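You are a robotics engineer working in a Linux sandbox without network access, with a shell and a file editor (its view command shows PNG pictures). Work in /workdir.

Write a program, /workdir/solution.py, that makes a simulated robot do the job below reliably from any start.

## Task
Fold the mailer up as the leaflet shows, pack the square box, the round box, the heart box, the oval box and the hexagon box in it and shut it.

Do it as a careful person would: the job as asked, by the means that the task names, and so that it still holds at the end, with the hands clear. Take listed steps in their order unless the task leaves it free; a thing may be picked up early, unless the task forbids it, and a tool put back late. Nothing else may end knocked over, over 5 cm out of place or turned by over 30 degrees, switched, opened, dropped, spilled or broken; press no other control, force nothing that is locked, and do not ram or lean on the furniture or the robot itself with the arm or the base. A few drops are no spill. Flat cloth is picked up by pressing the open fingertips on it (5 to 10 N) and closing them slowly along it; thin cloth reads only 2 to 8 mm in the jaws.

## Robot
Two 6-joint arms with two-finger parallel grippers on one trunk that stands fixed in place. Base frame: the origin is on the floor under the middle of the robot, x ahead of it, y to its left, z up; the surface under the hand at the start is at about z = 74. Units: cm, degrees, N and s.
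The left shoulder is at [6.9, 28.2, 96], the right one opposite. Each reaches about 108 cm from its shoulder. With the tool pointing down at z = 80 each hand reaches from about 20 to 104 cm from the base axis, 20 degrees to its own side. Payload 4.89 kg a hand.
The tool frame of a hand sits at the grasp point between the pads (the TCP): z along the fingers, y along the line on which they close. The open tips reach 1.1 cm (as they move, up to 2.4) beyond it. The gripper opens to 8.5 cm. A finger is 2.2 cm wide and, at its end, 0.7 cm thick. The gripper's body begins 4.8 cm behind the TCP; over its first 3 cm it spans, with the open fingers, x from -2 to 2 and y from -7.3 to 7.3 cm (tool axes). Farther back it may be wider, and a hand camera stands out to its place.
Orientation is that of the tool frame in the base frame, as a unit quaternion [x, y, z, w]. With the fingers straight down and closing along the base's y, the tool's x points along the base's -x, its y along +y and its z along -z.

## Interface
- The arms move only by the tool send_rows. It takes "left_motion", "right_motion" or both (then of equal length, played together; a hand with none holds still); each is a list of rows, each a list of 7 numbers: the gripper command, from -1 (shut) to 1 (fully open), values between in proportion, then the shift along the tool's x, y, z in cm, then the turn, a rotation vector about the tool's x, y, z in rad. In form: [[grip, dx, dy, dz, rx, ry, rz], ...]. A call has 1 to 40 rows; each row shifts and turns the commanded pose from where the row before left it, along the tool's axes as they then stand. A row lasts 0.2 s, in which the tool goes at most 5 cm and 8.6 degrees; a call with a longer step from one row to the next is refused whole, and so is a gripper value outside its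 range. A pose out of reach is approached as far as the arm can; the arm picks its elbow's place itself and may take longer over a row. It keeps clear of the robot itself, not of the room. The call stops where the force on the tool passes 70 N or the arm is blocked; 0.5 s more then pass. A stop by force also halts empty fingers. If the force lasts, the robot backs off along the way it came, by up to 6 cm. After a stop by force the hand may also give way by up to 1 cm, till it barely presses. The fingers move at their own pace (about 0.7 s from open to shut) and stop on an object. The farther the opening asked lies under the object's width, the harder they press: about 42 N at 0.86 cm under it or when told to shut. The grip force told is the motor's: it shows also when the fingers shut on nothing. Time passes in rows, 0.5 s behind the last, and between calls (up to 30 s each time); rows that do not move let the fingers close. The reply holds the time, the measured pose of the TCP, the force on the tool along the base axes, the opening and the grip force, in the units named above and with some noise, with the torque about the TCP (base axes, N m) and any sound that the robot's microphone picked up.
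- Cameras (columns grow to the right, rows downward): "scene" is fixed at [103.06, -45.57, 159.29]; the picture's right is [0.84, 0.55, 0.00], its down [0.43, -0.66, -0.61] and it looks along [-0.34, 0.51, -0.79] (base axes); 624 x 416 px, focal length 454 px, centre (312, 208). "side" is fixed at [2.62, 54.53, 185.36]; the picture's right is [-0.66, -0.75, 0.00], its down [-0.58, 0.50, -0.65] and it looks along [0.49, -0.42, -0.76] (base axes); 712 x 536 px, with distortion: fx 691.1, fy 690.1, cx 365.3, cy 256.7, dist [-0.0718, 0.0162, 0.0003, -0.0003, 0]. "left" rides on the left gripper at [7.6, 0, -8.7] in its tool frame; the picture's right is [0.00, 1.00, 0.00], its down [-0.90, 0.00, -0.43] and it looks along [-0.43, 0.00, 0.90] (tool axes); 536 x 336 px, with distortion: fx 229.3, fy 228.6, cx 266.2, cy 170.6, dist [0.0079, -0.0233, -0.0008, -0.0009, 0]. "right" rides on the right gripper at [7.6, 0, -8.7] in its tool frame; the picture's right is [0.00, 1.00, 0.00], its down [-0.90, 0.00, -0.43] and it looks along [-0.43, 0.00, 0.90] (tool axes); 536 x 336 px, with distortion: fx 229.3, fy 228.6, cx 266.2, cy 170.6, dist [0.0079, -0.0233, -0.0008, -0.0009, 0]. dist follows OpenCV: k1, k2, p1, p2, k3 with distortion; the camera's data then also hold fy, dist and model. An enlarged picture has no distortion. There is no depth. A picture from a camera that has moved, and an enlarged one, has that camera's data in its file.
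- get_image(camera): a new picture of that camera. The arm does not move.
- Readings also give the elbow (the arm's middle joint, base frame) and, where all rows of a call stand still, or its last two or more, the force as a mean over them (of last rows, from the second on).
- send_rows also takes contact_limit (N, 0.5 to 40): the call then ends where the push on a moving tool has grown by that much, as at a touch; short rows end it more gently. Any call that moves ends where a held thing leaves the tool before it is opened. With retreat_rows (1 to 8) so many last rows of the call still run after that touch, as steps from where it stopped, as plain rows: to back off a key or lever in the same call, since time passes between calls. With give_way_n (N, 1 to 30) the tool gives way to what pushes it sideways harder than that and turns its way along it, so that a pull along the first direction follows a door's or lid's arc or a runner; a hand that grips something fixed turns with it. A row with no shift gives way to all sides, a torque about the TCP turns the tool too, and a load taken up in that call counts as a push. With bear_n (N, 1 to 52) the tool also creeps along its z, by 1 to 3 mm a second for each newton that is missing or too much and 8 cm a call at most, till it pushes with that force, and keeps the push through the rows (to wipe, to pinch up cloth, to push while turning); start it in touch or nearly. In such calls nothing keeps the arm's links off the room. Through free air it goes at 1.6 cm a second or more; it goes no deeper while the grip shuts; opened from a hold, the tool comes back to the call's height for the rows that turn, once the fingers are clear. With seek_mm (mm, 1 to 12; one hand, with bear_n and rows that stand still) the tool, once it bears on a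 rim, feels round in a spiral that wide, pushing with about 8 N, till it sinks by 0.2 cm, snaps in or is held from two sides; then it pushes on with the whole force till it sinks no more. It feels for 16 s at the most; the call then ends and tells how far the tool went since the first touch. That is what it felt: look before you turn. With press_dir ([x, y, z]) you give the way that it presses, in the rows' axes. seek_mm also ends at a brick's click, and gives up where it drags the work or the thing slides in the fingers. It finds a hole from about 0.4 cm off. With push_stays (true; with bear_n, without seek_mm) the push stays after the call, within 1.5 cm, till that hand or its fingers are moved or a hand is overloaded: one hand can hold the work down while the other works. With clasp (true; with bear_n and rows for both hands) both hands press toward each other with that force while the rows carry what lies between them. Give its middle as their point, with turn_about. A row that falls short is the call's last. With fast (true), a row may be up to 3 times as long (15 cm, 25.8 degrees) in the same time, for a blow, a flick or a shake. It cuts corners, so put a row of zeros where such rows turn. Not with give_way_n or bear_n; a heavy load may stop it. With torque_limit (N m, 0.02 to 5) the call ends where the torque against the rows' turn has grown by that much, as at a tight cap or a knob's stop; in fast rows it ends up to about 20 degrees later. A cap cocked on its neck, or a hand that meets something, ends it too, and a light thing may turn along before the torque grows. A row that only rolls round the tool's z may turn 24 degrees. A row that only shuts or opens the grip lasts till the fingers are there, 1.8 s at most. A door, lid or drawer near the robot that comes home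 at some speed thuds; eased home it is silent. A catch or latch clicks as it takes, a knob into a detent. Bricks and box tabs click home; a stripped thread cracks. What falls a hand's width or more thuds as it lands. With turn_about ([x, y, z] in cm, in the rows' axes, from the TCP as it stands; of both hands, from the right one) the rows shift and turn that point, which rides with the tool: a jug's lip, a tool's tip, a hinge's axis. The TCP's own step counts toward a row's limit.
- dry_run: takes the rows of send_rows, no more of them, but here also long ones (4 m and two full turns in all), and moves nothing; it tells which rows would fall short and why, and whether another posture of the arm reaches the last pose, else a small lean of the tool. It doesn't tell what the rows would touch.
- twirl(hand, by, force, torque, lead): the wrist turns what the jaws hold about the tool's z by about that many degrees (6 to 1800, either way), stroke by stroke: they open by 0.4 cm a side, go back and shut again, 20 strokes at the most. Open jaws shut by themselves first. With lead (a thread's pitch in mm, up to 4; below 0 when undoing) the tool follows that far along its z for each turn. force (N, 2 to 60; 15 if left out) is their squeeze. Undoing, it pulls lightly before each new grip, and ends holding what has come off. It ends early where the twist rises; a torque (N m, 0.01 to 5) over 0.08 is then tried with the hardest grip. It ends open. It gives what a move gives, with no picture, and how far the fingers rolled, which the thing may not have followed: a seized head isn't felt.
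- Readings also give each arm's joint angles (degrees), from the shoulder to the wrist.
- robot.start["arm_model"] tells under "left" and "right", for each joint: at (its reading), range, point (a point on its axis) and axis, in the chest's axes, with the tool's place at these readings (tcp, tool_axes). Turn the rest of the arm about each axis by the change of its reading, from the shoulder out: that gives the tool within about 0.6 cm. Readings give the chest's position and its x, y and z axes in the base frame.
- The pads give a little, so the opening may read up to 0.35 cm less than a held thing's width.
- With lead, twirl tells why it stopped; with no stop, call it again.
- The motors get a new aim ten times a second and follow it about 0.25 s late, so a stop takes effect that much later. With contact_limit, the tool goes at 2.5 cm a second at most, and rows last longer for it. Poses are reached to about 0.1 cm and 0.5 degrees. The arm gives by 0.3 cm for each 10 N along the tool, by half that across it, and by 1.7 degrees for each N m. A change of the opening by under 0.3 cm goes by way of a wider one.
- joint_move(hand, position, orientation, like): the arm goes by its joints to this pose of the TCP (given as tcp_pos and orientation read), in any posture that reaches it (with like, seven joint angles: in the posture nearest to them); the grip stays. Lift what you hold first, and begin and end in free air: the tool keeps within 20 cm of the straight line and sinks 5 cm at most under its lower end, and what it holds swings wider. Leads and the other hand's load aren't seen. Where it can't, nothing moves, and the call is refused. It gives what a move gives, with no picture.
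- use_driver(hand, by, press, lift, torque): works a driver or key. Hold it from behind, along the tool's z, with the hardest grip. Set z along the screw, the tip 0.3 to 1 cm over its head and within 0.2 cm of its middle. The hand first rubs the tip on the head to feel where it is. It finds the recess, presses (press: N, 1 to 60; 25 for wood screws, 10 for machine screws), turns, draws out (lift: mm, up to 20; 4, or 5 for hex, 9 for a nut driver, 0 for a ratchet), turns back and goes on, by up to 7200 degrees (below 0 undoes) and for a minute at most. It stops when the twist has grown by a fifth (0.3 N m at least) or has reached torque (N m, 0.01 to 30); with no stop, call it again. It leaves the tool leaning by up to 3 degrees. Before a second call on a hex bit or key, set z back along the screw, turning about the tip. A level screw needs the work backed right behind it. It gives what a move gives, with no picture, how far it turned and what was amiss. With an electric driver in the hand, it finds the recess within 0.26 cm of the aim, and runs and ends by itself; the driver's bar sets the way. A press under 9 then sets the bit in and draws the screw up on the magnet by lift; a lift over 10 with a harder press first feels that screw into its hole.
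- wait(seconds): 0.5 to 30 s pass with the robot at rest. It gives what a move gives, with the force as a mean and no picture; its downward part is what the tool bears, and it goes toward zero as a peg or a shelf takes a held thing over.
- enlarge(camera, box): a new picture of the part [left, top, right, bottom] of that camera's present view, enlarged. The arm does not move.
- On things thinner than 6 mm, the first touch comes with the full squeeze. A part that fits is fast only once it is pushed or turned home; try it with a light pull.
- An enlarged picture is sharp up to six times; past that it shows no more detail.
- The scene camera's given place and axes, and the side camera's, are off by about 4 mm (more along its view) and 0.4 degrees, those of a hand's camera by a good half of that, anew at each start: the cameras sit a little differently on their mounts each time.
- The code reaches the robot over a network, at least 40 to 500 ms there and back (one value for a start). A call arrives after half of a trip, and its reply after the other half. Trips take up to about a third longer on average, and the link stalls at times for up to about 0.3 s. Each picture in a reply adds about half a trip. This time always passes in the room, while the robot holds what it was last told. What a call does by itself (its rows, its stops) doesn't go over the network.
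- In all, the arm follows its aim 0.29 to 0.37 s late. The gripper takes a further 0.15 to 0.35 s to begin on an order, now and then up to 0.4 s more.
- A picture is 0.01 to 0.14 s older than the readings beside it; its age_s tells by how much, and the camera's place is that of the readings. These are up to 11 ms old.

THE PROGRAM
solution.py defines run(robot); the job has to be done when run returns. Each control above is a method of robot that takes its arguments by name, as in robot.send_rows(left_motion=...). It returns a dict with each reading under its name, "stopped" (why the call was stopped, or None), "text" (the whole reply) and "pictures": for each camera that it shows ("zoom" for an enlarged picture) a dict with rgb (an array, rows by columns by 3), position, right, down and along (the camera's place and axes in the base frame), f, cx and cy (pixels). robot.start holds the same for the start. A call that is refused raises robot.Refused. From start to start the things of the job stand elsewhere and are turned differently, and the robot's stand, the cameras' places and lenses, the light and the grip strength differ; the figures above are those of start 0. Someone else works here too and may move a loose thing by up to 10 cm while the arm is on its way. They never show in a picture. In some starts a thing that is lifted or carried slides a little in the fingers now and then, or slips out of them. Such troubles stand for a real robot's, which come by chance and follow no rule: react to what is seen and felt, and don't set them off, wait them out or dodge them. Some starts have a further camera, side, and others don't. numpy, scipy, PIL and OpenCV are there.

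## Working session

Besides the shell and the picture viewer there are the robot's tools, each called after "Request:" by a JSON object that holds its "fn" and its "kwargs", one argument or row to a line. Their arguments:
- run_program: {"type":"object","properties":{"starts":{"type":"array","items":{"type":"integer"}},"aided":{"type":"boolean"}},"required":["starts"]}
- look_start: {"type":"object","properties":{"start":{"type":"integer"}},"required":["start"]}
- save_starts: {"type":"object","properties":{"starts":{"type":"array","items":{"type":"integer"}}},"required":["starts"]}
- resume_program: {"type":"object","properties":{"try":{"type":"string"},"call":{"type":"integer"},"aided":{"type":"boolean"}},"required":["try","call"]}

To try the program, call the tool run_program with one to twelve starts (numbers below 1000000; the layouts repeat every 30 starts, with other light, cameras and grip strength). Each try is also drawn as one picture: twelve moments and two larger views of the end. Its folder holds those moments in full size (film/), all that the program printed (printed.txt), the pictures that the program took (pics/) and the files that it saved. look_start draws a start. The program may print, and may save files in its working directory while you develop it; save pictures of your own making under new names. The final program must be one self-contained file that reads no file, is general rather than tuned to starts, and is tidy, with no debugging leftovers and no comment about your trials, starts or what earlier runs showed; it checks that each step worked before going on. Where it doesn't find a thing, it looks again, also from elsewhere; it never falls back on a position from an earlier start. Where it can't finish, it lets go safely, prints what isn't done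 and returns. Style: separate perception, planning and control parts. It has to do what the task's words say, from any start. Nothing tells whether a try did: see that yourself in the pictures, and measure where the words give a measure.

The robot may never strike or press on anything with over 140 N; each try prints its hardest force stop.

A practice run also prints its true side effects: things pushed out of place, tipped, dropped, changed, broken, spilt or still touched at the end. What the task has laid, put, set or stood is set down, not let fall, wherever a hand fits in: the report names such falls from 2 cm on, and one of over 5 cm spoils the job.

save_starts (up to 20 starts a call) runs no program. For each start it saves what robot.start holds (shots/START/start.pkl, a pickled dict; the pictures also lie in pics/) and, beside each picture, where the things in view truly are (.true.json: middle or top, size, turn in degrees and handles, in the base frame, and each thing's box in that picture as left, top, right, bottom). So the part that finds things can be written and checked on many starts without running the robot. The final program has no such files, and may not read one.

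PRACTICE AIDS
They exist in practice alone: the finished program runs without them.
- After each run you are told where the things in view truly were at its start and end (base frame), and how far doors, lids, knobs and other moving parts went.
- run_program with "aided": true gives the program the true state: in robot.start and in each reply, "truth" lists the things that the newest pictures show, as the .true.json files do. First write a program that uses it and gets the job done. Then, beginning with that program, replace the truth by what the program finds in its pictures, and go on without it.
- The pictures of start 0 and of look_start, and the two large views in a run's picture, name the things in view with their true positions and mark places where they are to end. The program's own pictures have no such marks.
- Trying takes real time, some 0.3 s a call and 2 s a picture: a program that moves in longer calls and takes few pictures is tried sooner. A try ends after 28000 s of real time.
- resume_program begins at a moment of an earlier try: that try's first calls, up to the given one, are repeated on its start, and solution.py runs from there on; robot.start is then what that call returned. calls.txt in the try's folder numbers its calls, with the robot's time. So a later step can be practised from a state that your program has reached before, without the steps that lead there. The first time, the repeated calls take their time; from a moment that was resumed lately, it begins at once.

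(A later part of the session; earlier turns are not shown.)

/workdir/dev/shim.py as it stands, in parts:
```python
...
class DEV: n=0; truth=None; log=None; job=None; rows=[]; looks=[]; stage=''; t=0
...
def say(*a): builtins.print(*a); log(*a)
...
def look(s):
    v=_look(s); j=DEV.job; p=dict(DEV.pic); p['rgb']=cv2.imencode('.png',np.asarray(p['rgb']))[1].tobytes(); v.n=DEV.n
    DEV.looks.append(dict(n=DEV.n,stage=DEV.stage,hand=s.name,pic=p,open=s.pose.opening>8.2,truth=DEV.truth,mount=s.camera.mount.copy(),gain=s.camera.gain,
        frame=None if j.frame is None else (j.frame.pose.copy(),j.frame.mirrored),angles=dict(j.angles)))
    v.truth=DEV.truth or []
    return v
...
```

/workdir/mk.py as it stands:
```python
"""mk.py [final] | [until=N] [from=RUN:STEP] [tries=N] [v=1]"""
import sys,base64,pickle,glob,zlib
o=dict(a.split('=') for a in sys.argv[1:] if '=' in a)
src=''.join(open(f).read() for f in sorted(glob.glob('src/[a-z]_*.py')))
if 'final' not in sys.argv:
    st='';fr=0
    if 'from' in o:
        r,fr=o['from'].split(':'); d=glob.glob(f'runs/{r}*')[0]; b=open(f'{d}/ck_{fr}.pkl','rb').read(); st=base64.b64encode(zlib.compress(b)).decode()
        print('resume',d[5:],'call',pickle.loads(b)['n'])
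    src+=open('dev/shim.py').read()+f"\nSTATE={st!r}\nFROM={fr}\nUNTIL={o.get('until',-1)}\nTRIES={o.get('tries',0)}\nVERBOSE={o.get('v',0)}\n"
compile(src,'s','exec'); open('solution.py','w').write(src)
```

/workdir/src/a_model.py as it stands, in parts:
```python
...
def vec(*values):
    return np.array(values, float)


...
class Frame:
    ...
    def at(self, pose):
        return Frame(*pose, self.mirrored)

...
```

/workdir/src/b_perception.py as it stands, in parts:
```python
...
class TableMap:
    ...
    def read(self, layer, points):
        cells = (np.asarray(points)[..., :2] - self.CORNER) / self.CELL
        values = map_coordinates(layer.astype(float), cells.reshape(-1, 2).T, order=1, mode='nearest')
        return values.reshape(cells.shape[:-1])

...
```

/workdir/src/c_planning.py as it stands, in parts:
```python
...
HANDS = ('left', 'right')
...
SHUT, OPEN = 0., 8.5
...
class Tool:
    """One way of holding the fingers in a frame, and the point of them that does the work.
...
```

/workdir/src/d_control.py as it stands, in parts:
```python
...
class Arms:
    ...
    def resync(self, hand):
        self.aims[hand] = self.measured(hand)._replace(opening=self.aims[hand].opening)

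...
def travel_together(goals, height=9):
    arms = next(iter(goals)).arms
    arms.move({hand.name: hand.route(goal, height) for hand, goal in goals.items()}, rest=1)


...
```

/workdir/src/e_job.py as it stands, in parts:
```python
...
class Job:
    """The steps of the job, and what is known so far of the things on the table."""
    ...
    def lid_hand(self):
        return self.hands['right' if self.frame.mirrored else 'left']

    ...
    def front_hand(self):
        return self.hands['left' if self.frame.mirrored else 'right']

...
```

Request:
{"fn": "run_program", "kwargs": {
  "starts": [5,0,3,13],
  "aided": true
}}

```text
start 5: the program ran to its end; ended at 281 s after 119 calls; force stops 0; side effects: mailer is still touched; picture: runs/045_start5/film.png
truly, at the start (base frame, cm): mailer middle [73.7, -2.5, 74.1], turned 0.0 degrees; square box middle [66.2, -36.5, 75.5], turned -59.0 degrees; mailer inside top [73.7, -2.3, 74.3], turned 0.0 degrees; round box middle [92.2, 17.1, 75.5], turned 73.0 degrees; heart box middle [89.2, -29.6, 75.3], turned 21.0 degrees; oval box middle [83.8, 35.6, 75.4], turned -90.0 degrees; hexagon box middle [74.8, -29.4, 75.5], turned 115.0 degrees; mailer left lid wing middle [63.5, 15.7, 74.1], turned to 0.0 degrees (shut 90.0, open 0.0); mailer lid flap middle [73.7, 23.7, 74.1], turned to 0.0 degrees (shut 90.0, open 0.0); mailer lid middle [73.7, 15.5, 74.1], turned to 0.0 degrees (shut 90.0, open 0.0); mailer left back ear middle [62.5, 6.7, 74.1], turned to 0.0 degrees (shut 90.0, open 0.0); mailer inner wall middle [73.7, -16.4, 74.1], turned to 0.0 degrees (shut 90.0, open 0.0); mailer wall top middle [73.7, -14.1, 74.1], turned to -0.0 degrees (shut 90.0, open 0.0); mailer back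 wall middle [73.7, 6.8, 74.1], turned to -0.0 degrees (shut 90.0, open 0.0); mailer front wall middle [73.7, -11.7, 74.1], turned to -0.0 degrees (shut 90.0, open 0.0); mailer left front ear middle [62.5, -11.8, 74.1], turned to -0.0 degrees (shut 90.0, open 0.0)
truly, at the end (base frame, cm): mailer middle [68.6, -8.4, 74.1], turned 0.0 degrees; square box middle [66.2, -36.5, 75.5], turned -59.0 degrees; mailer inside top [68.6, -8.2, 74.3], turned 0.0 degrees; round box middle [92.2, 17.1, 75.5], turned 73.0 degrees; heart box middle [89.2, -29.6, 75.3], turned 21.0 degrees; oval box middle [83.8, 35.6, 75.4], turned -90.0 degrees; hexagon box middle [77.5, -32.1, 75.5], turned 113.0 degrees; mailer left back ear middle [58.0, 0.5, 75.9], turned to -26.0 degrees (shut 90.0, open 0.0); mailer front wall middle [68.6, -17.6, 74.2], turned to 0.1 degrees (shut 90.0, open 0.0); mailer right front ear middle [75.4, -15.6, 76.5], turned to 81.1 degrees (shut 90.0, open 0.0); mailer left front ear middle [61.5, -15.6, 76.7], turned to 81.4 degrees (shut 90.0, open 0.0); mailer left lid wing middle [58.4, 9.8, 74.2], turned to 0.4 degrees (shut 90.0, open 0.0); mailer wall top middle [68.6, -20.0, 74.2], turned to -0.0 degrees (shut 90.0, open 0.0); mailer right side middle [78.0, -8.4, 76.2], turned to 82.9 degrees (shut 90.0, open 0.0); mailer left side middle [59.0, -8.4, 76.2], turned to 78.0 degrees (shut 90.0, open 0.0); mailer inner wall middle [68.6, -22.3, 74.2], turned to -0.0 degrees (shut 90.0, open 0.0)
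truly, parts that move: mailer left lid wing turns from 90 (shut) to 0 (open) degrees: 0 at the start, 0 to 0.5 on the way, 0.4 at the end; mailer lid flap turns from 90 (shut) to 0 (open) degrees: 0 at the start, 0 to 0.2 on the way, 0.2 at the end; mailer lid turns from 90 (shut) to 0 (open) degrees: 0 at the start, -0.2 to 0 on the way, -0.1 at the end; mailer left back ear turns from 90 (shut) to 0 (open) degrees: 0 at the start, -59.4 to 1.2 on the way, -26 at the end; mailer inner wall turns from 90 (shut) to 0 (open) degrees: 0 at the start, 0 to 0 on the way, -0 at the end; mailer wall top turns from 90 (shut) to 0 (open) degrees: -0 at the start, -0 to -0 on the way, -0 at the end; mailer back wall turns from 90 (shut) to 0 (open) degrees: -0 at the start, -0 to 0.3 on the way, 0.1 at the end; mailer front wall turns from 90 (shut) to 0 (open) degrees: -0 at the start, -0 to 0.1 on the way, 0.1 at the end
0 find the things: call 24 t=50 fw=0 iw=0 l=0 lbe=0 lf=0 lfe=0 llw=0 rlw=0 wt=0 dM=[ 0.03 -0.03] 0.1
  [36] stopped in row 20 (right hand): the force on the tool changed by as much as was asked; the commanded pose now lies on the row's line, as far along as the tool got
1 bring the mailer to the work place: call 61 t=125 bw=0 fw=0 iw=0 l=0 lf=0 llw=0 rfe=0 rlw=0 wt=0 dM=[0.1  0.03] -0.2
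2 raise the sides: call 94 t=213 fw=0 iw=0 l=0 lf=0 lfe=-32 ls=92 rfe=-13 rs=87 wt=0 dM=[ 0.09 -0.  ] 0.0
  [119] stopped in row 8 (left hand): the force on the tool changed by as much as was asked; the commanded pose now lies on the row's line, as far along as the tool got
  !! [119] something is in the way of the fingers; trying again
FAILED in fold the ears in call 119 Failure(Hitch('something is in the way of the fingers'))
cpu 18 t 280.8

start 0: the program ran to its end; ended at 238 s after 118 calls; force stops 0; side effects: none; picture: runs/045_start0/film.png
truly, at the start (base frame, cm): mailer middle [78.9, -3.2, 74.1], turned 31.0 degrees; square box middle [95.1, -18.7, 75.5], turned -179.0 degrees; mailer inside top [78.8, -3.1, 74.3], turned 31.0 degrees; round box middle [73.8, 33.0, 75.5], turned -81.0 degrees; heart box middle [64.2, -23.0, 75.3], turned -85.0 degrees; oval box middle [67.6, 43.4, 75.4], turned 8.0 degrees; hexagon box middle [75.0, -30.2, 75.5], turned 77.0 degrees; mailer lid flap middle [65.6, 19.3, 74.1], turned to 0.0 degrees (shut 90.0, open 0.0); mailer left front ear middle [74.0, -17.0, 74.1], turned to -0.0 degrees (shut 90.0, open 0.0); mailer lid middle [69.8, 12.2, 74.1], turned to -0.0 degrees (shut 90.0, open 0.0); mailer right lid wing middle [78.5, 17.6, 74.1], turned to 0.0 degrees (shut 90.0, open 0.0); mailer left lid wing middle [60.8, 7.2, 74.1], turned to 0.0 degrees (shut 90.0, open 0.0); mailer left side middle [69.2, -8.9, 74.1], turned to 0.0 degrees (shut 90.0, open 0.0); mailer inner wall middle [86.0, -15.3, 74.1], turned to 0.0 degrees (shut 90.0, open 0.0); mailer wall top middle [84.8, -13.2, 74.1], turned to -0.0 degrees (shut 90.0, open 0.0); mailer front wall middle [83.6, -11.2, 74.1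], turned to -0.0 degrees (shut 90.0, open 0.0)
truly, at the end (base frame, cm): mailer middle [73.3, -7.9, 74.2], turned 16.0 degrees; square box middle [95.1, -18.7, 75.5], turned -179.0 degrees; mailer inside top [73.3, -7.7, 74.3], turned 16.0 degrees; round box middle [73.8, 33.0, 75.5], turned -81.0 degrees; heart box middle [64.7, -33.3, 75.3], turned -95.0 degrees; oval box middle [67.6, 43.4, 75.4], turned 8.0 degrees; hexagon box middle [75.0, -30.2, 75.5], turned 77.0 degrees; mailer lid middle [68.4, 9.4, 74.1], turned to 0.0 degrees (shut 90.0, open 0.0); mailer front wall middle [75.9, -16.7, 74.2], turned to 0.0 degrees (shut 90.0, open 0.0); mailer lid flap middle [66.1, 17.3, 74.2], turned to 0.2 degrees (shut 90.0, open 0.0); mailer wall top middle [76.5, -19.0, 74.2], turned to -0.0 degrees (shut 90.0, open 0.0); mailer inner wall middle [77.2, -21.3, 74.2], turned to -0.0 degrees (shut 90.0, open 0.0); mailer right lid wing middle [78.1, 12.4, 74.2], turned to 0.2 degrees (shut 90.0, open 0.0); mailer left lid wing middle [58.4, 6.8, 74.2], turned to 0.3 degrees (shut 90.0, open 0.0); mailer back wall middle [70.8, 1.0, 74.2], turned to -0.0 degrees (shut 90.0, open 0.0); mailer left front ear middle [65.1, -20.0, 74.2], turned to 0.0 degrees (shut 90.0, open 0.0)
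truly, parts that move: mailer lid flap turns from 90 (shut) to 0 (open) degrees: 0 at the start, 0 to 0.2 on the way, 0.2 at the end; mailer left front ear turns from 90 (shut) to 0 (open) degrees: -0 at the start, -0 to -0 on the way, 0 at the end; mailer lid turns from 90 (shut) to 0 (open) degrees: -0 at the start, -0 to -0 on the way, 0 at the end; mailer right lid wing turns from 90 (shut) to 0 (open) degrees: 0 at the start, 0 to 0.2 on the way, 0.2 at the end; mailer left lid wing turns from 90 (shut) to 0 (open) degrees: 0 at the start, 0 to 0.3 on the way, 0.3 at the end; mailer left side turns from 90 (shut) to 0 (open) degrees: 0 at the start, 0 to 0.1 on the way, 0.1 at the end; mailer inner wall turns from 90 (shut) to 0 (open) degrees: 0 at the start, 0 to 0 on the way, -0 at the end; mailer wall top turns from 90 (shut) to 0 (open) degrees: -0 at the start, -0 to -0 on the way, -0 at the end
0 find the things: call 24 t=50 iw=0 l=0 lf=0 lfe=0 llw=0 ls=0 rlw=0 wt=0 dM=[0.06 0.11] 0.6
  [36] stopped in row 20 (right hand): the force on the tool changed by as much as was asked; the commanded pose now lies on the row's line, as far along as the tool got
solution.py:279: RuntimeWarning: Mean of empty slice.
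  return self.CORNER[0] + (first.mean() - 0.5) * self.CELL - self.RIM
  ret = ret.dtype.type(ret / rcount)
FAILED in bring the mailer to the work place call 118 Failure('the mailer does not get to the work place')
cpu 32 t 237.6

start 3: the program ran to its end; ended at 81 s after 36 calls; force stops 0; side effects: none; picture: runs/045_start3/film.png
truly, at the start (base frame, cm): mailer middle [82.9, -5.0, 74.1], turned 27.0 degrees; square box middle [83.9, -36.0, 75.5], turned 158.0 degrees; mailer inside top [82.8, -4.8, 74.3], turned 27.0 degrees; round box middle [82.4, 28.8, 75.5], turned -147.0 degrees; heart box middle [95.5, -28.6, 75.3], turned 5.0 degrees; oval box middle [74.6, 27.3, 75.4], turned 38.0 degrees; hexagon box middle [69.6, -21.3, 75.5], turned 161.0 degrees; mailer left front ear middle [77.3, -18.5, 74.1], turned to -0.0 degrees (shut 90.0, open 0.0); mailer left side middle [72.9, -10.2, 74.1], turned to 0.0 degrees (shut 90.0, open 0.0); mailer left lid wing middle [65.4, 6.4, 74.1], turned to 0.0 degrees (shut 90.0, open 0.0); mailer wall top middle [88.3, -15.3, 74.1], turned to -0.0 degrees (shut 90.0, open 0.0); mailer inner wall middle [89.3, -17.4, 74.1], turned to 0.0 degrees (shut 90.0, open 0.0); mailer front wall middle [87.2, -13.2, 74.1], turned to -0.0 degrees (shut 90.0, open 0.0); mailer left back ear middle [68.8, -2.0, 74.1], turned to 0.0 degrees (shut 90.0, open 0.0); mailer lid flap middle [70.9, 18.2, 74.1], turned to 0.0 degrees (shut 90.0, open 0.0); mailer lid middle [74.7, 10.9, 74.1], turned to -0.0 degrees (shut 90.0, open 0.0)
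truly, at the end (base frame, cm): mailer middle [82.9, -5.0, 74.1], turned 27.0 degrees; square box middle [83.9, -36.0, 75.5], turned 158.0 degrees; mailer inside top [82.8, -4.8, 74.3], turned 27.0 degrees; round box middle [82.4, 28.8, 75.5], turned -147.0 degrees; heart box middle [95.5, -28.6, 75.3], turned 5.0 degrees; oval box middle [74.6, 27.3, 75.4], turned 38.0 degrees; hexagon box middle [69.6, -21.3, 75.5], turned 161.0 degrees; mailer left front ear middle [77.3, -18.5, 74.1], turned to -0.0 degrees (shut 90.0, open 0.0); mailer left side middle [72.9, -10.2, 74.1], turned to 0.0 degrees (shut 90.0, open 0.0); mailer front wall middle [87.2, -13.2, 74.1], turned to -0.0 degrees (shut 90.0, open 0.0); mailer left back ear middle [68.8, -2.0, 74.1], turned to 0.0 degrees (shut 90.0, open 0.0); mailer wall top middle [88.3, -15.3, 74.1], turned to -0.0 degrees (shut 90.0, open 0.0); mailer inner wall middle [89.3, -17.4, 74.1], turned to 0.0 degrees (shut 90.0, open 0.0); mailer back wall middle [78.7, 3.2, 74.1], turned to -0.0 degrees (shut 90.0, open 0.0); mailer left lid wing middle [65.4, 6.4, 74.1], turned to 0.0 degrees (shut 90.0, open 0.0); mailer right front ear middle [97.2, -8.2, 74.1], turned to -0.0 degrees (shut 90.0, open 0.0)
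truly, parts that move: mailer left front ear turns from 90 (shut) to 0 (open) degrees: -0 at the start, -0 to -0 on the way, -0 at the end; mailer left side turns from 90 (shut) to 0 (open) degrees: 0 at the start, 0 to 0 on the way, 0 at the end; mailer left lid wing turns from 90 (shut) to 0 (open) degrees: 0 at the start, 0 to 0 on the way, 0 at the end; mailer wall top turns from 90 (shut) to 0 (open) degrees: -0 at the start, -0 to -0 on the way, -0 at the end; mailer inner wall turns from 90 (shut) to 0 (open) degrees: 0 at the start, 0 to 0 on the way, 0 at the end; mailer front wall turns from 90 (shut) to 0 (open) degrees: -0 at the start, -0 to -0 on the way, -0 at the end; mailer left back ear turns from 90 (shut) to 0 (open) degrees: 0 at the start, 0 to 0 on the way, 0 at the end; mailer lid flap turns from 90 (shut) to 0 (open) degrees: 0 at the start, 0 to 0 on the way, 0 at the end
0 find the things: call 24 t=56 l=0 lf=0 lfe=0 llw=0 ls=0 rlw=0 dM=[0.03 0.02] -0.3
  !! [36] the hexagon box is not seen clearly; trying again
FAILED in bring the mailer to the work place call 36 Failure(Hitch('the hexagon box is not seen clearly'))
cpu 10 t 80.5

start 13: the program ran to its end; ended at 220 s after 89 calls; force stops 0; side effects: mailer is still touched; picture: runs/045_start13/film.png
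truly, at the start (base frame, cm): mailer middle [79.0, 5.8, 74.1], turned -172.0 degrees; square box middle [73.1, -29.5, 75.5], turned -125.0 degrees; mailer inside top [79.0, 5.6, 74.3], turned -172.0 degrees; round box middle [73.4, 32.4, 75.5], turned -131.0 degrees; heart box middle [108.9, -18.6, 75.3], turned 116.0 degrees; oval box middle [99.7, 27.6, 75.4], turned -62.0 degrees; hexagon box middle [81.9, -32.9, 75.5], turned -91.0 degrees; mailer right front ear middle [66.7, 13.6, 74.1], turned to -0.0 degrees (shut 90.0, open 0.0); mailer right side middle [67.9, 4.3, 74.1], turned to 0.0 degrees (shut 90.0, open 0.0); mailer right lid wing middle [71.3, -13.6, 74.1], turned to 0.0 degrees (shut 90.0, open 0.0); mailer lid flap middle [82.4, -20.2, 74.1], turned to 0.0 degrees (shut 90.0, open 0.0); mailer inner wall middle [77.2, 19.6, 74.1], turned to 0.0 degrees (shut 90.0, open 0.0); mailer wall top middle [77.5, 17.3, 74.1], turned to -0.0 degrees (shut 90.0, open 0.0); mailer front wall middle [77.8, 14.9, 74.1], turned to -0.0 degrees (shut 90.0, open 0.0); mailer right back ear middle [69.1, -4.8, 74.1], turned to 0.0 degrees (shut 90.0, open 0.0); mailer lid middle [81.4, -12.0, 74.1], turned to 0.0 degrees (shut 90.0, open 0.0)
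truly, at the end (base frame, cm): mailer middle [73.8, 8.2, 74.1], turned -177.0 degrees; square box middle [73.1, -29.5, 75.5], turned -125.0 degrees; mailer inside top [73.8, 8.0, 74.3], turned -177.0 degrees; round box middle [73.4, 32.4, 75.5], turned -131.0 degrees; heart box middle [108.9, -18.6, 75.3], turned 116.0 degrees; oval box middle [99.7, 27.6, 75.4], turned -62.0 degrees; hexagon box middle [81.9, -32.9, 75.5], turned -91.0 degrees; mailer right back ear middle [63.8, -1.3, 75.9], turned to -23.9 degrees (shut 90.0, open 0.0); mailer front wall middle [73.3, 17.4, 74.2], turned to 0.2 degrees (shut 90.0, open 0.0); mailer left front ear middle [80.2, 15.8, 76.5], turned to 79.9 degrees (shut 90.0, open 0.0); mailer right front ear middle [66.3, 14.9, 76.7], turned to 82.4 degrees (shut 90.0, open 0.0); mailer right lid wing middle [64.6, -10.5, 74.2], turned to 0.4 degrees (shut 90.0, open 0.0); mailer wall top middle [73.1, 19.8, 74.2], turned to -0.0 degrees (shut 90.0, open 0.0); mailer left side middle [83.1, 8.7, 76.2], turned to 83.6 degrees (shut 90.0, open 0.0); mailer right side middle [64.2, 7.7, 76.2], turned to 78.1 degrees (shut 90.0, open 0.0); mailer inner wall middle [73.0, 22.1, 74.2], turned to -0.0 degrees (shut 90.0, open 0.0)
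truly, parts that move: mailer right front ear turns from 90 (shut) to 0 (open) degrees: -0 at the start, -55.9 to 143.5 on the way, 82.4 at the end; mailer right side turns from 90 (shut) to 0 (open) degrees: 0 at the start, 0 to 153.5 on the way, 78.1 at the end; mailer right lid wing turns from 90 (shut) to 0 (open) degrees: 0 at the start, 0 to 0.5 on the way, 0.4 at the end; mailer lid flap turns from 90 (shut) to 0 (open) degrees: 0 at the start, 0 to 0.3 on the way, 0.3 at the end; mailer inner wall turns from 90 (shut) to 0 (open) degrees: 0 at the start, 0 to 0 on the way, -0 at the end; mailer wall top turns from 90 (shut) to 0 (open) degrees: -0 at the start, -0 to -0 on the way, -0 at the end; mailer front wall turns from 90 (shut) to 0 (open) degrees: -0 at the start, -0 to 0.2 on the way, 0.2 at the end; mailer right back ear turns from 90 (shut) to 0 (open) degrees: 0 at the start, -55.8 to 0.4 on the way, -23.9 at the end
0 find the things: call 24 t=49 fw=0 iw=0 l=0 lf=0 rfe=0 rlw=0 wt=0 dM=[0.06 0.03] 0.3
1 bring the mailer to the work place: call 34 t=72 bw=0 fw=0 iw=0 l=0 lf=0 lfe=0 llw=0 rlw=0 wt=0 dM=[0.13 0.08] 0.3
2 raise the sides: call 66 t=157 fw=0 iw=0 l=0 lf=0 lfe=-17 ls=88 rfe=-29 rs=91 wt=0 dM=[0.05 0.03] -0.2
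  [89] stopped in row 8 (right hand): the force on the tool changed by as much as was asked; the commanded pose now lies on the row's line, as far along as the tool got
  !! [89] something is in the way of the fingers; trying again
FAILED in fold the ears in call 89 Failure(Hitch('something is in the way of the fingers'))
cpu 14 t 219.5
```

```bash
cd /workdir && sed -n '/==== 1/,$p' runs/045_start5/log.txt | cut -c1-200 | grep -v '^\[\(6[5-9]\|7.\|8.\)\]' 
```

```text
==== 1 bring the mailer to the work place (call 24)
[25] 56 r9 p=[  0.85 -26.58  10.01] e=[ 0.03  0.15 -0.29] F=[0.5 0.8 0.1] o=8.53
   BOX 26 hexagon box 0.92 [ 74.79 -29.39  -4.  ] [-0.01  0.01] 1 0
[27] 58 r1 p=[  1.18 -26.92   7.54] e=[ 0.03 -0.   -0.26] F=[0.6 0.3 0.1] o=6.54
[28] 59 r2 p=[  1.18 -26.92   7.55] e=[ 0.03 -0.   -0.25] F=[-0.   0.6 -0.1] o=6.54
[29] 60 r2 p=[  1.21 -26.96   7.86] e=[ 0.06 -0.04  0.06] F=[ 0.4 -0.2  0.2] o=6.54
[30] 63 r9 p=[  1.08 -26.85   3.43] e=[-0.07  0.07  0.13] F=[-0.7  0.4  0. ] o=6.54
[31] 65 r1 p=[  1.09 -26.85   3.48] e=[-0.06  0.07  0.18] F=[-0.3 -0.1  1.1] o=4.05
[32] 67 r4 p=[  1.13 -26.92   8.74] e=[-0.02 -0.    0.04] F=[ 0.4  0.4 -0.7] o=4.05
[33] 69 r5 p=[  3.74 -29.47   8.71] e=[-0.12  0.05  0.01] F=[0.4 0.2 0.2] o=4.05
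[34] 70 r2 p=[  3.74 -29.46   8.71] e=[-0.12  0.06  0.01] F=[ 0.1 -0.4  0. ] o=4.05
[35] 71 r2 p=[  3.91 -29.53   8.77] e=[ 0.05 -0.01  0.07] F=[ 0.6 -0.3  0.3] o=4.05
[36] 76 r20 p=[  3.87 -29.63   3.48] e=[ 0.01 -0.11  0.58] F=[ 0.4 -0.7  0.4] o=4.05 stopped in row 20 (right hand): the force on the tool changed by as much as was asked; the commanded pose now lies 
[37] 77 r1 p=[  3.87 -29.63   3.49] e=[0.   0.   0.01] F=[-0.5 -0.2  0.2] o=4.92
[38] 79 r5 p=[  3.95 -29.62  10.43] e=[ 0.08  0.01 -0.05] F=[ 0.7 -0.1  0.1] o=4.92
[39] 84 l17 p=[-0.11 20.85 21.43] e=[-0.11 -0.15  0.04] F=[ 0.6  0.1 -0.2] o=8.51
[39] 84 r17 p=[-0.11 -4.99 21.22] e=[-0.11  0.01 -0.17] F=[0.5 0.5 0.4] o=8.5
   FIT [40, 41] q=0.98 [73.65 -2.46 -0.11] d=[-0.02  0.01 -0.04] {} | bw=0 fw=0 iw=0 l=0 lf=0 lfe=0 llw=0 rlw=0 wt=0 dM=[ 0.05 -0.04] 0.1
   BOX 41 round box 0.88 [92.16 17.14  0.  ] [-0.04  0.04] 0 0
[42] 88 l11 p=[ 0.1  18.94  8.65] e=[-0.08  0.05  0.03] F=[-0.5 -0.1 -1. ] o=0.0
[42] 88 r11 p=[ 0.13 -2.89  8.5 ] e=[-0.06  0.   -0.12] F=[-0.6 -0.  -0.3] o=0.0
[43] 91 l10 p=[ 0.19 18.88  3.91] e=[ 0.01 -0.01  0.09] F=[-0.4 -0.  -0.5] o=0.0
[43] 91 r10 p=[ 0.18 -2.84  3.72] e=[-0.01  0.05 -0.1 ] F=[ 0.4 -0.5 -0.2] o=0.0
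[44] 92 l5 p=[ 0.17 18.9   2.9 ] e=[-0.01  0.01  0.43] F=[-1.   0.1  6.6] o=0.0
[44] 92 r5 p=[ 0.16 -2.84  2.87] e=[-0.03  0.05  0.4 ] F=[-0.6 -0.2  8.8] o=0.0
[45] 96 l15 p=[-6.23 11.75  2.89] e=[0.09 0.12 0.42] F=[1.99 3.2  6.8 ] o=0.0
[45] 96 r15 p=[ -6.11 -10.03   2.87] e=[0.16 0.12 0.4 ] F=[2.79 2.91 8.1 ] o=0.0
[46] 98 l3 p=[-6.37 11.71 10.66] e=[-0.05  0.08  0.04] F=[-0.9 -0.1  0.1] o=0.0
[46] 98 r3 p=[ -6.28 -10.04  10.47] e=[-0.01  0.11 -0.15] F=[-0.8 -0.8  0.4] o=0.0
[47] 101 r11 p=[-0.03 -7.75 23.86] e=[-0.03  0.25 -0.14] F=[0.4 0.8 0.1] o=8.52
   FIT [48] q=0.98 [69.47 -7.85 -0.17] d=[ 2.3   1.86 -0.19] {} | bw=0 fw=0 l=0 lbe=0 lf=0 llw=0 ls=0 rbe=0 rlw=0 dM=[0.03 0.05] 0.2
[49] 104 l11 p=[-0.07 21.01 21.5 ] e=[-0.07  0.01  0.11] F=[-0.4 -0.3 -0.4] o=8.51
[49] 104 r11 p=[-0.02 -4.84 21.21] e=[-0.02  0.16 -0.18] F=[1.4 0.2 0.3] o=8.52
   FIT [50, 51] q=0.99 [69.46 -7.81 -0.13] d=[-0.01  0.04  0.04] {} | fw=0 iw=0 l=0 lf=0 lfe=0 llw=0 rfe=0 rlw=0 wt=0 dM=[0.04 0.01] 0.1
   BOX 51 round box 0.88 [92.16 17.14  0.  ] [-0.04  0.04] 0 0
[52] 109 l11 p=[ 0.22 18.85  8.5 ] e=[ 0.04 -0.04 -0.12] F=[-0.2  0.3  0.8] o=0.0
[52] 109 r11 p=[ 0.09 -2.77  8.44] e=[-0.09  0.12 -0.18] F=[-0.4  0.7 -0.3] o=0.0
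[53] 112 l10 p=[ 0.18 18.96  3.85] e=[-0.    0.07  0.03] F=[-0.7 -0.1 -0.1] o=0.0
[53] 112 r10 p=[ 0.22 -2.83  3.67] e=[ 0.04  0.06 -0.15] F=[-0.3 -0.2  0.1] o=0.0
[54] 113 l5 p=[ 0.14 18.89  2.88] e=[-0.04  0.    0.41] F=[-0.7  0.8  7.7] o=0.0
[54] 113 r5 p=[ 0.29 -2.74  2.89] e=[0.11 0.15 0.42] F=[-1.6 -1.   8.9] o=0.0
[55] 117 l15 p=[-1.13 18.06  2.9 ] e=[ 0.19 -0.    0.43] F=[3.1  1.91 7.1 ] o=0.0
[55] 117 r15 p=[-1.01 -3.59  2.89] e=[0.25 0.13 0.42] F=[3.3  0.71 3.4 ] o=0.0
[56] 119 l3 p=[-1.15 18.08 10.62] e=[ 0.17  0.02 -0.  ] F=[-0.4  0.3 -0.1] o=0.0
[56] 119 r3 p=[-1.18 -3.52 10.62] e=[ 0.08  0.2  -0.  ] F=[ 1.   0.  -0.2] o=0.0
[57] 122 r11 p=[ 0.1  -7.84 23.97] e=[ 0.1   0.16 -0.03] F=[ 0.6 -0.7  0.4] o=8.5
   FIT [58] q=0.99 [68.63 -8.46  0.17] d=[0.62 0.17 0.14] {} | bw=0 fw=0 l=0 lbe=0 lf=0 llw=0 rbe=0 rlw=0 wt=0 dM=[0.07 0.06] -0.2
[59] 125 l11 p=[ 0.11 21.03 21.46] e=[0.11 0.03 0.07] F=[-0.2 -0.9  0.5] o=8.54
[59] 125 r11 p=[ 0.12 -4.98 21.4 ] e=[0.12 0.02 0.01] F=[-0.1 -0.2  0. ] o=8.5
   FIT [60, 61] q=0.98 [68.6  -8.43  0.24] d=[-0.02  0.03  0.07] {} | bw=0 fw=0 iw=0 l=0 lf=0 llw=0 rfe=0 rlw=0 wt=0 dM=[0.1  0.03] -0.2
   BOX 61 round box 0.88 [92.17 17.14  0.  ] [-0.03  0.04] 0 0
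1 bring the mailer to the work place: call 61 t=125 bw=0 fw=0 iw=0 l=0 lf=0 llw=0 rfe=0 rlw=0 wt=0 dM=[0.1  0.03] -0.2
==== 2 raise the sides (call 61)
[62] 128 r4 p=[ -0.   -12.01  21.41] e=[-0.   -0.01  0.02] F=[-0.3  0.2 -0.3] o=8.5
[63] 131 l8 p=[0.07 5.45 8.75] e=[ 0.07 -0.06  0.12] F=[-1.1  1.1 -0.3] o=0.0
[64] 134 l10 p=[0.01 5.5  3.94] e=[ 0.01 -0.01  0.01] F=[ 0.2  0.4 -0.1] o=0.0
   FIT [68] q=0.99 [68.61 -8.46  0.21] d=[ 0.   -0.03 -0.03] {} | bw=0 fw=0 l=0 lbe=0 llw=0 ls=0 rbe=0 rlw=0 rs=0 dM=[ 0.09 -0.04] -0.2
   BOX 68 heart box 0.94 [ 88.92 -28.81  66.  ] [-0.28  0.79] 45 0
   BOX 68 hexagon box 0.91 [ 77.5  -32.27  -2.  ] [ 0.   -0.17] 5 0
[90] 206 r3 p=[ 7.39 -0.48  4.33] e=[0.39 0.07 0.47] F=[ 2.9  -0.91 10.4 ] o=0.0
[91] 209 r8 p=[13.12 -0.46  8.41] e=[ 0.11  0.09 -0.13] F=[ 0.1 -0.9 -0.6] o=0.0
[92] 213 l15 p=[ 0.16 20.86 21.5 ] e=[ 0.16 -0.14  0.11] F=[ 0.2 -0.3 -0.2] o=8.57
[92] 213 r15 p=[ 0.16 -4.89 21.18] e=[ 0.16  0.11 -0.21] F=[-0.1 -0.6  1.1] o=8.51
   FIT [93, 94] q=0.79 [68.51 -8.4  -0.05] d=[-0.1   0.06 -0.26] {'near side': 92, 'far side': 86} | fw=0 iw=0 l=0 lf=0 lfe=-32 ls=92 rfe=-13 rs=87 wt=0 dM=[ 0.09 -0.  ] 0.0
   BOX 94 round box 0.88 [92.17 17.16  0.  ] [-0.03  0.06] 0 0
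2 raise the sides: call 94 t=213 fw=0 iw=0 l=0 lf=0 lfe=-32 ls=92 rfe=-13 rs=87 wt=0 dM=[ 0.09 -0.  ] 0.0
==== 3 fold the ears in (call 94)
[95] 217 r4 p=[  0.17 -11.99  21.32] e=[ 0.17  0.01 -0.07] F=[ 0.  -0.6 -0.1] o=8.51
[96] 220 l8 p=[0.06 2.85 8.84] e=[ 0.06 -0.16  0.21] F=[ 0.2 -0.5  0.4] o=0.0
[97] 223 l10 p=[0.05 3.01 3.95] e=[ 0.05 -0.    0.02] F=[0.1 0.  0.4] o=0.0
[98] 224 l5 p=[0.08 3.01 2.89] e=[ 0.08 -0.    0.46] F=[-4.1 -1.7  7.7] o=0.0
[99] 226 l3 p=[0.09 3.02 2.87] e=[0.17 0.04 0.96] F=[-2.1  0.4 16.9] o=0.0
[100] 227 l3 p=[0.09 3.02 2.86] e=[0.22 0.03 1.2 ] F=[-3.5  0.4 23.4] o=0.0
   FIT [101] q=0.75 [68.58 -8.43 -0.11] d=[ 0.07 -0.03 -0.06] {} | bw=0 fw=0 l=0 lbe=-32 ls=92 rbe=-13 rfe=-13 rs=87 wt=0 dM=[0.02 0.03] 0.1
   BOX 101 heart box 0.94 [ 88.97 -28.89  68.  ] [-0.23  0.71] 47 0
   BOX 101 hexagon box 0.90 [ 77.52 -32.32   0.  ] [ 0.02 -0.22] 7 0
[102] 231 r8 p=[-12.77 -10.96   7.96] e=[ 0.08  0.21 -0.25] F=[-0.4 -0.2  0.3] o=0.0
[103] 234 r8 p=[-12.73 -10.97   4.15] e=[ 0.12  0.2  -0.06] F=[0.1 0.1 1.1] o=0.0
[104] 242 r37 p=[-6.2  -5.67  3.92] e=[ 0.1   0.12 -0.  ] F=[0.3 0.2 0.4] o=0.0
[105] 245 r10 p=[ -7.11 -10.14  10.97] e=[0.1  0.09 0.05] F=[1.2 0.6 0.2] o=0.0
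[106] 247 r8 p=[ 13.05 -11.04   8.47] e=[0.2  0.13 0.26] F=[-0.1  0.3  0.2] o=0.0
[107] 250 r8 p=[ 12.94 -11.11   4.27] e=[0.09 0.06 0.06] F=[-0.1 -0.3 -0.4] o=0.0
[108] 258 r37 p=[ 6.4  -5.73  4.  ] e=[0.09 0.07 0.08] F=[-0.9 -0.3  0.6] o=0.0
[109] 261 r10 p=[  7.3  -10.12  10.96] e=[0.09 0.11 0.04] F=[ 0.  -0.2 -0.7] o=0.0
[110] 263 l10 p=[-0.05 24.71 21.47] e=[-0.05  0.21  0.08] F=[ 0.2 -0.6  0.1] o=8.51
[111] 265 r6 p=[ 0.11 -2.84  8.63] e=[ 0.11  0.18 -0.  ] F=[ 0.5  0.1 -0.4] o=0.0
[112] 268 r10 p=[ 0.13 -2.98  3.77] e=[ 0.13  0.04 -0.16] F=[-0.1 -0.8  0.4] o=0.0
[113] 270 r5 p=[ 0.26 -2.98  2.87] e=[0.26 0.04 0.44] F=[-3.7  -0.71 12.8 ] o=0.0
[114] 271 r3 p=[ 0.26 -2.98  2.86] e=[0.33 0.05 0.8 ] F=[-2.9  -0.91 19.1 ] o=0.0
[115] 273 r3 p=[ 0.25 -2.99  2.85] e=[0.38 0.06 0.97] F=[-2.2  0.3 21.2] o=0.0
[116] 274 r3 p=[ 0.24 -2.99  2.85] e=[0.42 0.05 1.08] F=[-0.8  0.1 23.2] o=0.0
   FIT [117] q=0.71 [68.75 -8.3   0.47] d=[0.17 0.14 0.58] {} | bw=0 fw=0 iw=0 lfe=82 ls=86 rbe=-13 rfe=81 rs=83 wt=0 dM=[-0.15 -0.1 ] -0.5
   BOX 117 round box 0.88 [92.24 17.15  0.  ] [0.04 0.05] 0 0
[118] 278 l8 p=[-12.8   11.19   8.38] e=[0.05 0.02 0.17] F=[ 0.1 -0.3 -0.4] o=0.0
[119] 281 l8 p=[-12.69  11.04   4.87] e=[ 0.16 -0.13  0.66] F=[-0.  -0.5  0.1] o=0.0 stopped in row 8 (left hand): the force on the tool changed by as much as was asked; the commanded pose now lies on
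  !! [119] something is in the way of the fingers; trying again
FAILED in fold the ears in call 119 Failure(Hitch('something is in the way of the fingers'))
cpu 18 t 280.8
```

```bash
cd /workdir && grep -v '^\[' runs/045_start0/log.txt | cut -c1-170 | grep -v BOX; sed -n '/^\[4[0-9]\]/p' runs/045_start0/log.txt; grep -v '^\[' runs/045_start3/log.txt | cut -c1-170
```

```text
==== 0 find the things (call 0)
   FIT [3, 5, 8, 10] q=0.90 [78.74 -3.57 30.27] d=[0.24 0.13 0.27] {} | bw=0 fw=0 iw=0 l=0 lbe=0 lf=0 lfe=0 llw=0 ls=0 rbe=0 rlw=0 wt=0 dM=[0.16 0.37] 0.7
   FIT [12, 14, 16, 19, 21, 23] q=0.98 [78.84 -3.31 30.38] d=[0.1  0.26 0.11] {} | bw=0 fw=0 iw=0 l=0 lbe=0 lf=0 lfe=0 llw=0 ls=0 rbe=0 rfe=0 rlw=0 rs=0 wt=0 dM=[0.06 0.1
0 find the things: call 24 t=50 iw=0 l=0 lf=0 lfe=0 llw=0 ls=0 rlw=0 wt=0 dM=[0.06 0.11] 0.6
==== 1 bring the mailer to the work place (call 24)
   FIT [40, 41] q=0.99 [78.83 -3.3  30.37] d=[-0.01  0.01 -0.01] {} | fw=0 iw=0 l=0 lf=0 lfe=0 llw=0 rfe=0 rlw=0 wt=0 dM=[0.07 0.1 ] 0.6
   FIT [48] q=0.18 [68.56 -8.62  0.45] d=[1.49 0.92 1.95] {} | bw=0 l=0 lbe=0 lf=0 llw=0 ls=0 rbe=0 rlw=0 rs=0 dM=[6.24 1.32] 20.5
   FIT [51, 52] q=0.98 [74.76 -7.39 20.51] d=[ 0.11 -0.29 -0.49] {} | bw=0 fw=0 iw=0 l=0 lf=0 llw=0 rfe=0 rlw=0 wt=0 dM=[0.04 0.09] 0.5
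   FIT [59] q=0.15 [67.66 -8.57 -1.53] d=[ 0.33  0.15 -0.03] {} | bw=0 l=0 lbe=0 lf=0 llw=0 ls=0 rbe=0 rlw=0 rs=0 dM=[6.34 1.07] 20.5
   FIT [62, 63] q=0.98 [73.93 -7.58 18.44] d=[ 0.07 -0.38  0.44] {} | bw=0 fw=0 iw=0 l=0 lf=0 llw=0 rfe=0 rlw=0 wt=0 dM=[0.07 0.08] 0.6
   FIT [70] q=0.15 [68.19 -8.87  0.39] d=[ 0.68 -0.18  1.89] {} | bw=0 l=0 lbe=0 lf=0 llw=0 ls=0 rbe=0 rlw=0 rs=0 dM=[5.41 1.17] 16.6
   FIT [73, 74] q=0.97 [73.55 -7.8  17.18] d=[-0.31 -0.09 -0.82] {} | bw=0 fw=0 iw=0 l=0 lf=0 llw=0 rfe=0 rlw=0 wt=0 dM=[0.05 0.1 ] -0.2
   FIT [81] q=0.25 [70.75 -9.11  7.78] d=[ 3.17 -0.47  9.28] {} | bw=0 l=0 lbe=0 lf=0 lfe=0 llw=0 rbe=0 rlw=0 rs=0 dM=[2.75 1.41] 9.2
   FIT [84, 85] q=0.99 [73.46 -7.8  16.85] d=[-0.39 -0.09 -1.15] {} | bw=0 fw=0 iw=0 l=0 lf=0 llw=0 rfe=0 rlw=0 wt=0 dM=[0.04 0.1 ] 0.2
   FIT [92] q=0.25 [70.67 -9.1   7.61] d=[ 3.07 -0.46  9.11] {} | bw=0 l=0 lbe=0 lf=0 lfe=0 llw=0 rbe=0 rlw=0 rs=0 dM=[2.73 1.3 ] 9.4
   FIT [95, 96] q=0.99 [73.41 -7.87 16.6 ] d=[ 0.06 -0.16 -1.4 ] {} | bw=0 fw=0 iw=0 l=0 lf=0 llw=0 rfe=0 rlw=0 wt=0 dM=[-0.01  0.07] 0.4
   FIT [103] q=0.16 [68.32 -8.69  0.86] d=[ 0.72 -0.06  2.36] {} | bw=0 l=0 lbe=0 lf=0 llw=0 ls=0 rbe=0 rlw=0 rs=0 dM=[5.08 0.89] 16.1
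   FIT [106, 107] q=0.99 [73.37 -7.86 16.47] d=[ 0.02 -0.15 -1.53] {} | bw=0 fw=0 iw=0 l=0 lf=0 llw=0 rfe=0 rlw=0 wt=0 dM=[0.03 0.06] 0.5
   FIT [114] q=0.25 [70.92 -8.95  8.34] d=[ 3.3  -0.32  9.84] {} | bw=0 l=0 lbe=0 lf=0 llw=0 ls=0 rbe=0 rlw=0 rs=0 dM=[2.38 1.05] 7.7
   FIT [117, 118] q=0.99 [73.27 -7.92 15.93] d=[ 0.22 -0.13  0.93] {} | bw=0 fw=0 iw=0 l=0 lf=0 lfe=0 llw=0 rlw=0 wt=0 dM=[0.03 0.02] 0.1
FAILED in bring the mailer to the work place call 118 Failure('the mailer does not get to the work place')
cpu 32 t 237.6
[42] 87 l11 p=[ 0.23 18.95  8.54] e=[ 0.05  0.06 -0.08] F=[-0.12 -0.4  -0.5 ] o=0.02
[42] 87 r11 p=[ 0.21 -2.9   8.7 ] e=[ 0.03 -0.01  0.08] F=[-0.65  0.27 -0.4 ] o=0.02
[43] 89 l10 p=[ 0.19 18.92  3.77] e=[ 0.01  0.03 -0.05] F=[-0.15 -0.26  0.3 ] o=0.02
[43] 89 r10 p=[ 0.14 -2.92  3.93] e=[-0.04 -0.03  0.11] F=[ 0.66  0.54 -0.1 ] o=0.02
[44] 91 l5 p=[ 0.21 18.9   2.87] e=[0.03 0.01 0.4 ] F=[-0.88  3.64  8.7 ] o=0.02
[44] 91 r5 p=[ 0.16 -2.94  2.9 ] e=[-0.03 -0.05  0.43] F=[-1.42  0.14  5.9 ] o=0.02
[45] 95 l15 p=[-3.   16.54  2.91] e=[0.16 0.03 0.44] F=[1.81 2.3  5.1 ] o=0.02
[45] 95 r15 p=[-14.69  -1.97   2.86] e=[-0.03  0.02  0.39] F=[1.35 0.13 6.1 ] o=0.02
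[46] 96 l3 p=[-3.08 16.33 10.65] e=[ 0.09 -0.18  0.03] F=[ 0.22 -0.01 -0.3 ] o=0.02
[46] 96 r3 p=[-14.68  -2.13  10.66] e=[-0.02 -0.14  0.04] F=[-0.06  0.5   0.3 ] o=0.02
[47] 99 r11 p=[ 0.13 -8.06 24.16] e=[ 0.13 -0.06  0.16] F=[-0.21  0.49  0.  ] o=8.52
==== 0 find the things (call 0)
   BOX 5 square box 0.92 [ 83.96 -36.58  60.  ] [ 0.06 -0.58] 82 0
   BOX 8 square box 0.93 [ 83.73 -36.36  68.  ] [-0.17 -0.36] 0 0
   BOX 10 square box 0.90 [ 83.56 -36.39  60.  ] [-0.34 -0.39] 82 0
   BOX 3 round box 0.83 [82.6  28.56  0.  ] [ 0.2  -0.24] 0 0
   BOX 5 round box 0.81 [82.62 28.96  0.  ] [0.22 0.16] 0 0
   BOX 8 round box 0.76 [82.47 28.84  0.  ] [0.07 0.04] 0 0
   BOX 10 round box 0.73 [82.39 28.53  0.  ] [-0.01 -0.27] 0 0
   BOX 3 heart box 0.93 [ 95.61 -28.36  40.  ] [0.11 0.24] 35 0
   BOX 5 heart box 0.63 [ 95.51 -28.59   0.  ] [0.01 0.01] 355 0
   BOX 8 heart box 0.93 [ 95.31 -27.96  52.  ] [-0.19  0.64] 47 0
   BOX 3 oval box 0.96 [74.72 27.14 42.  ] [ 0.12 -0.16] 4 0
   BOX 5 oval box 0.94 [74.82 27.6  38.  ] [0.22 0.3 ] 0 0
   BOX 8 oval box 0.92 [74.72 27.3  52.  ] [ 0.12 -0.  ] 14 0
   BOX 10 oval box 0.90 [74.63 27.19 42.  ] [ 0.03 -0.11] 4 0
   BOX 3 hexagon box 0.89 [ 69.49 -22.04  34.  ] [-0.11 -0.74] 53 0
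   BOX 5 hexagon box 0.87 [ 69.67 -21.66  48.  ] [ 0.07 -0.36] 7 0
   BOX 8 hexagon box 0.83 [ 69.5  -21.54   4.  ] [-0.1  -0.24] 23 0
   BOX 10 hexagon box 0.84 [ 69.36 -21.48  52.  ] [-0.24 -0.18] 11 0
   FIT [3, 5, 8, 10] q=0.98 [82.73 -5.12 27.24] d=[ 0.01 -0.28  0.24] {} | bw=0 fw=0 iw=0 l=0 lbe=0 lf=0 lfe=0 llw=0 ls=0 rbe=0 rlw=0 dM=[0.17 0.12] -0.2
   FIT [12, 14, 16, 19, 21, 23] q=0.99 [82.87 -5.02 27.33] d=[0.14 0.1  0.09] {} | bw=0 fw=0 iw=0 l=0 lbe=0 lf=0 lfe=0 llw=0 ls=0 rbe=0 rfe=0 rlw=0 rs=0 wt=0 dM=[0.03 0.0
0 find the things: call 24 t=56 l=0 lf=0 lfe=0 llw=0 ls=0 rlw=0 dM=[0.03 0.02] -0.3
==== 1 bring the mailer to the work place (call 24)
   BOX 26 hexagon box 0.91 [ 69.57 -21.42  44.  ] [-0.03 -0.12] 3 0
   BOX 28 hexagon box 0.93 [ 69.55 -21.42  32.  ] [-0.05 -0.12] 51 0
   BOX 30 hexagon box 0.91 [ 69.55 -21.41  50.  ] [-0.05 -0.11] 9 0
   BOX 32 hexagon box 0.92 [ 69.51 -21.43  36.  ] [-0.09 -0.13] 55 0
   BOX 34 hexagon box 0.91 [ 69.57 -21.42  44.  ] [-0.03 -0.12] 3 0
   BOX 36 hexagon box 0.92 [ 69.55 -21.43  40.  ] [-0.05 -0.13] 59 0
  !! [36] the hexagon box is not seen clearly; trying again
FAILED in bring the mailer to the work place call 36 Failure(Hitch('the hexagon box is not seen clearly'))
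cpu 10 t 80.5
```

```bash
cd /workdir && python3 - <<'E'
s=open('mk.py').read()
s=s.replace('''compile(src''','''if 'exp' in o: src+=open(o['exp']).read()
compile(src''')
open('mk.py','w').write(s)
E
cat > dev/x1.py <<'E'
def settle(self):
    for h in HANDS: self.arms.resync(h)
    def truth():
        self.front_hand.look(); t=[t for t in DEV.truth if t['name']=='mailer'][0]; return vec(*t['centre'][:2],t['yaw'])
    self.frame=self.frame.at((73.3,-7.9,16))
    for z,lean,step,d in((-1.2,20,1.2,(-2,0,-5)),(-1.2,0,1.2,(-2,0,-5)),(-1.2,20,.3,(-2,0,-5)),(-.3,0,.3,(2,0,5)),(-1.2,20,1.2,(3,0,0)),(-1.2,20,1.2,(0,3,0))):
        def tips(frame,z): return {hand: Tool(frame,(-1,.6*side),lean).at((0,y,z),SHUT) for hand,side,y in((self.front_hand,-1,-3),(self.lid_hand,1,19))}
        def move(frames,z,**o):
            ways=[tips(f,z) for f in frames]; return self.arms.move({h.name:[w[h] for w in ways] for h in ways[0]},**o)
        goal=self.frame.at(self.frame.pose+d)
        travel_together(tips(self.frame,1.2)); move([self.frame],z,step=.6,rest=2); f0=self.front_hand.force,self.lid_hand.force
        move([goal],z,step=step,swing=step*3); f1=self.front_hand.force,self.lid_hand.force
        move([goal],12); p=truth(); say(z,lean,step,d,'->',p-self.frame.pose,*f0,*f1); self.frame=self.frame.at(p)
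Job.settle=settle
E
python3 mk.py from=045_start0:1 until=1 exp=dev/x1.py
```

```text
resume 045_start0 call 24
```

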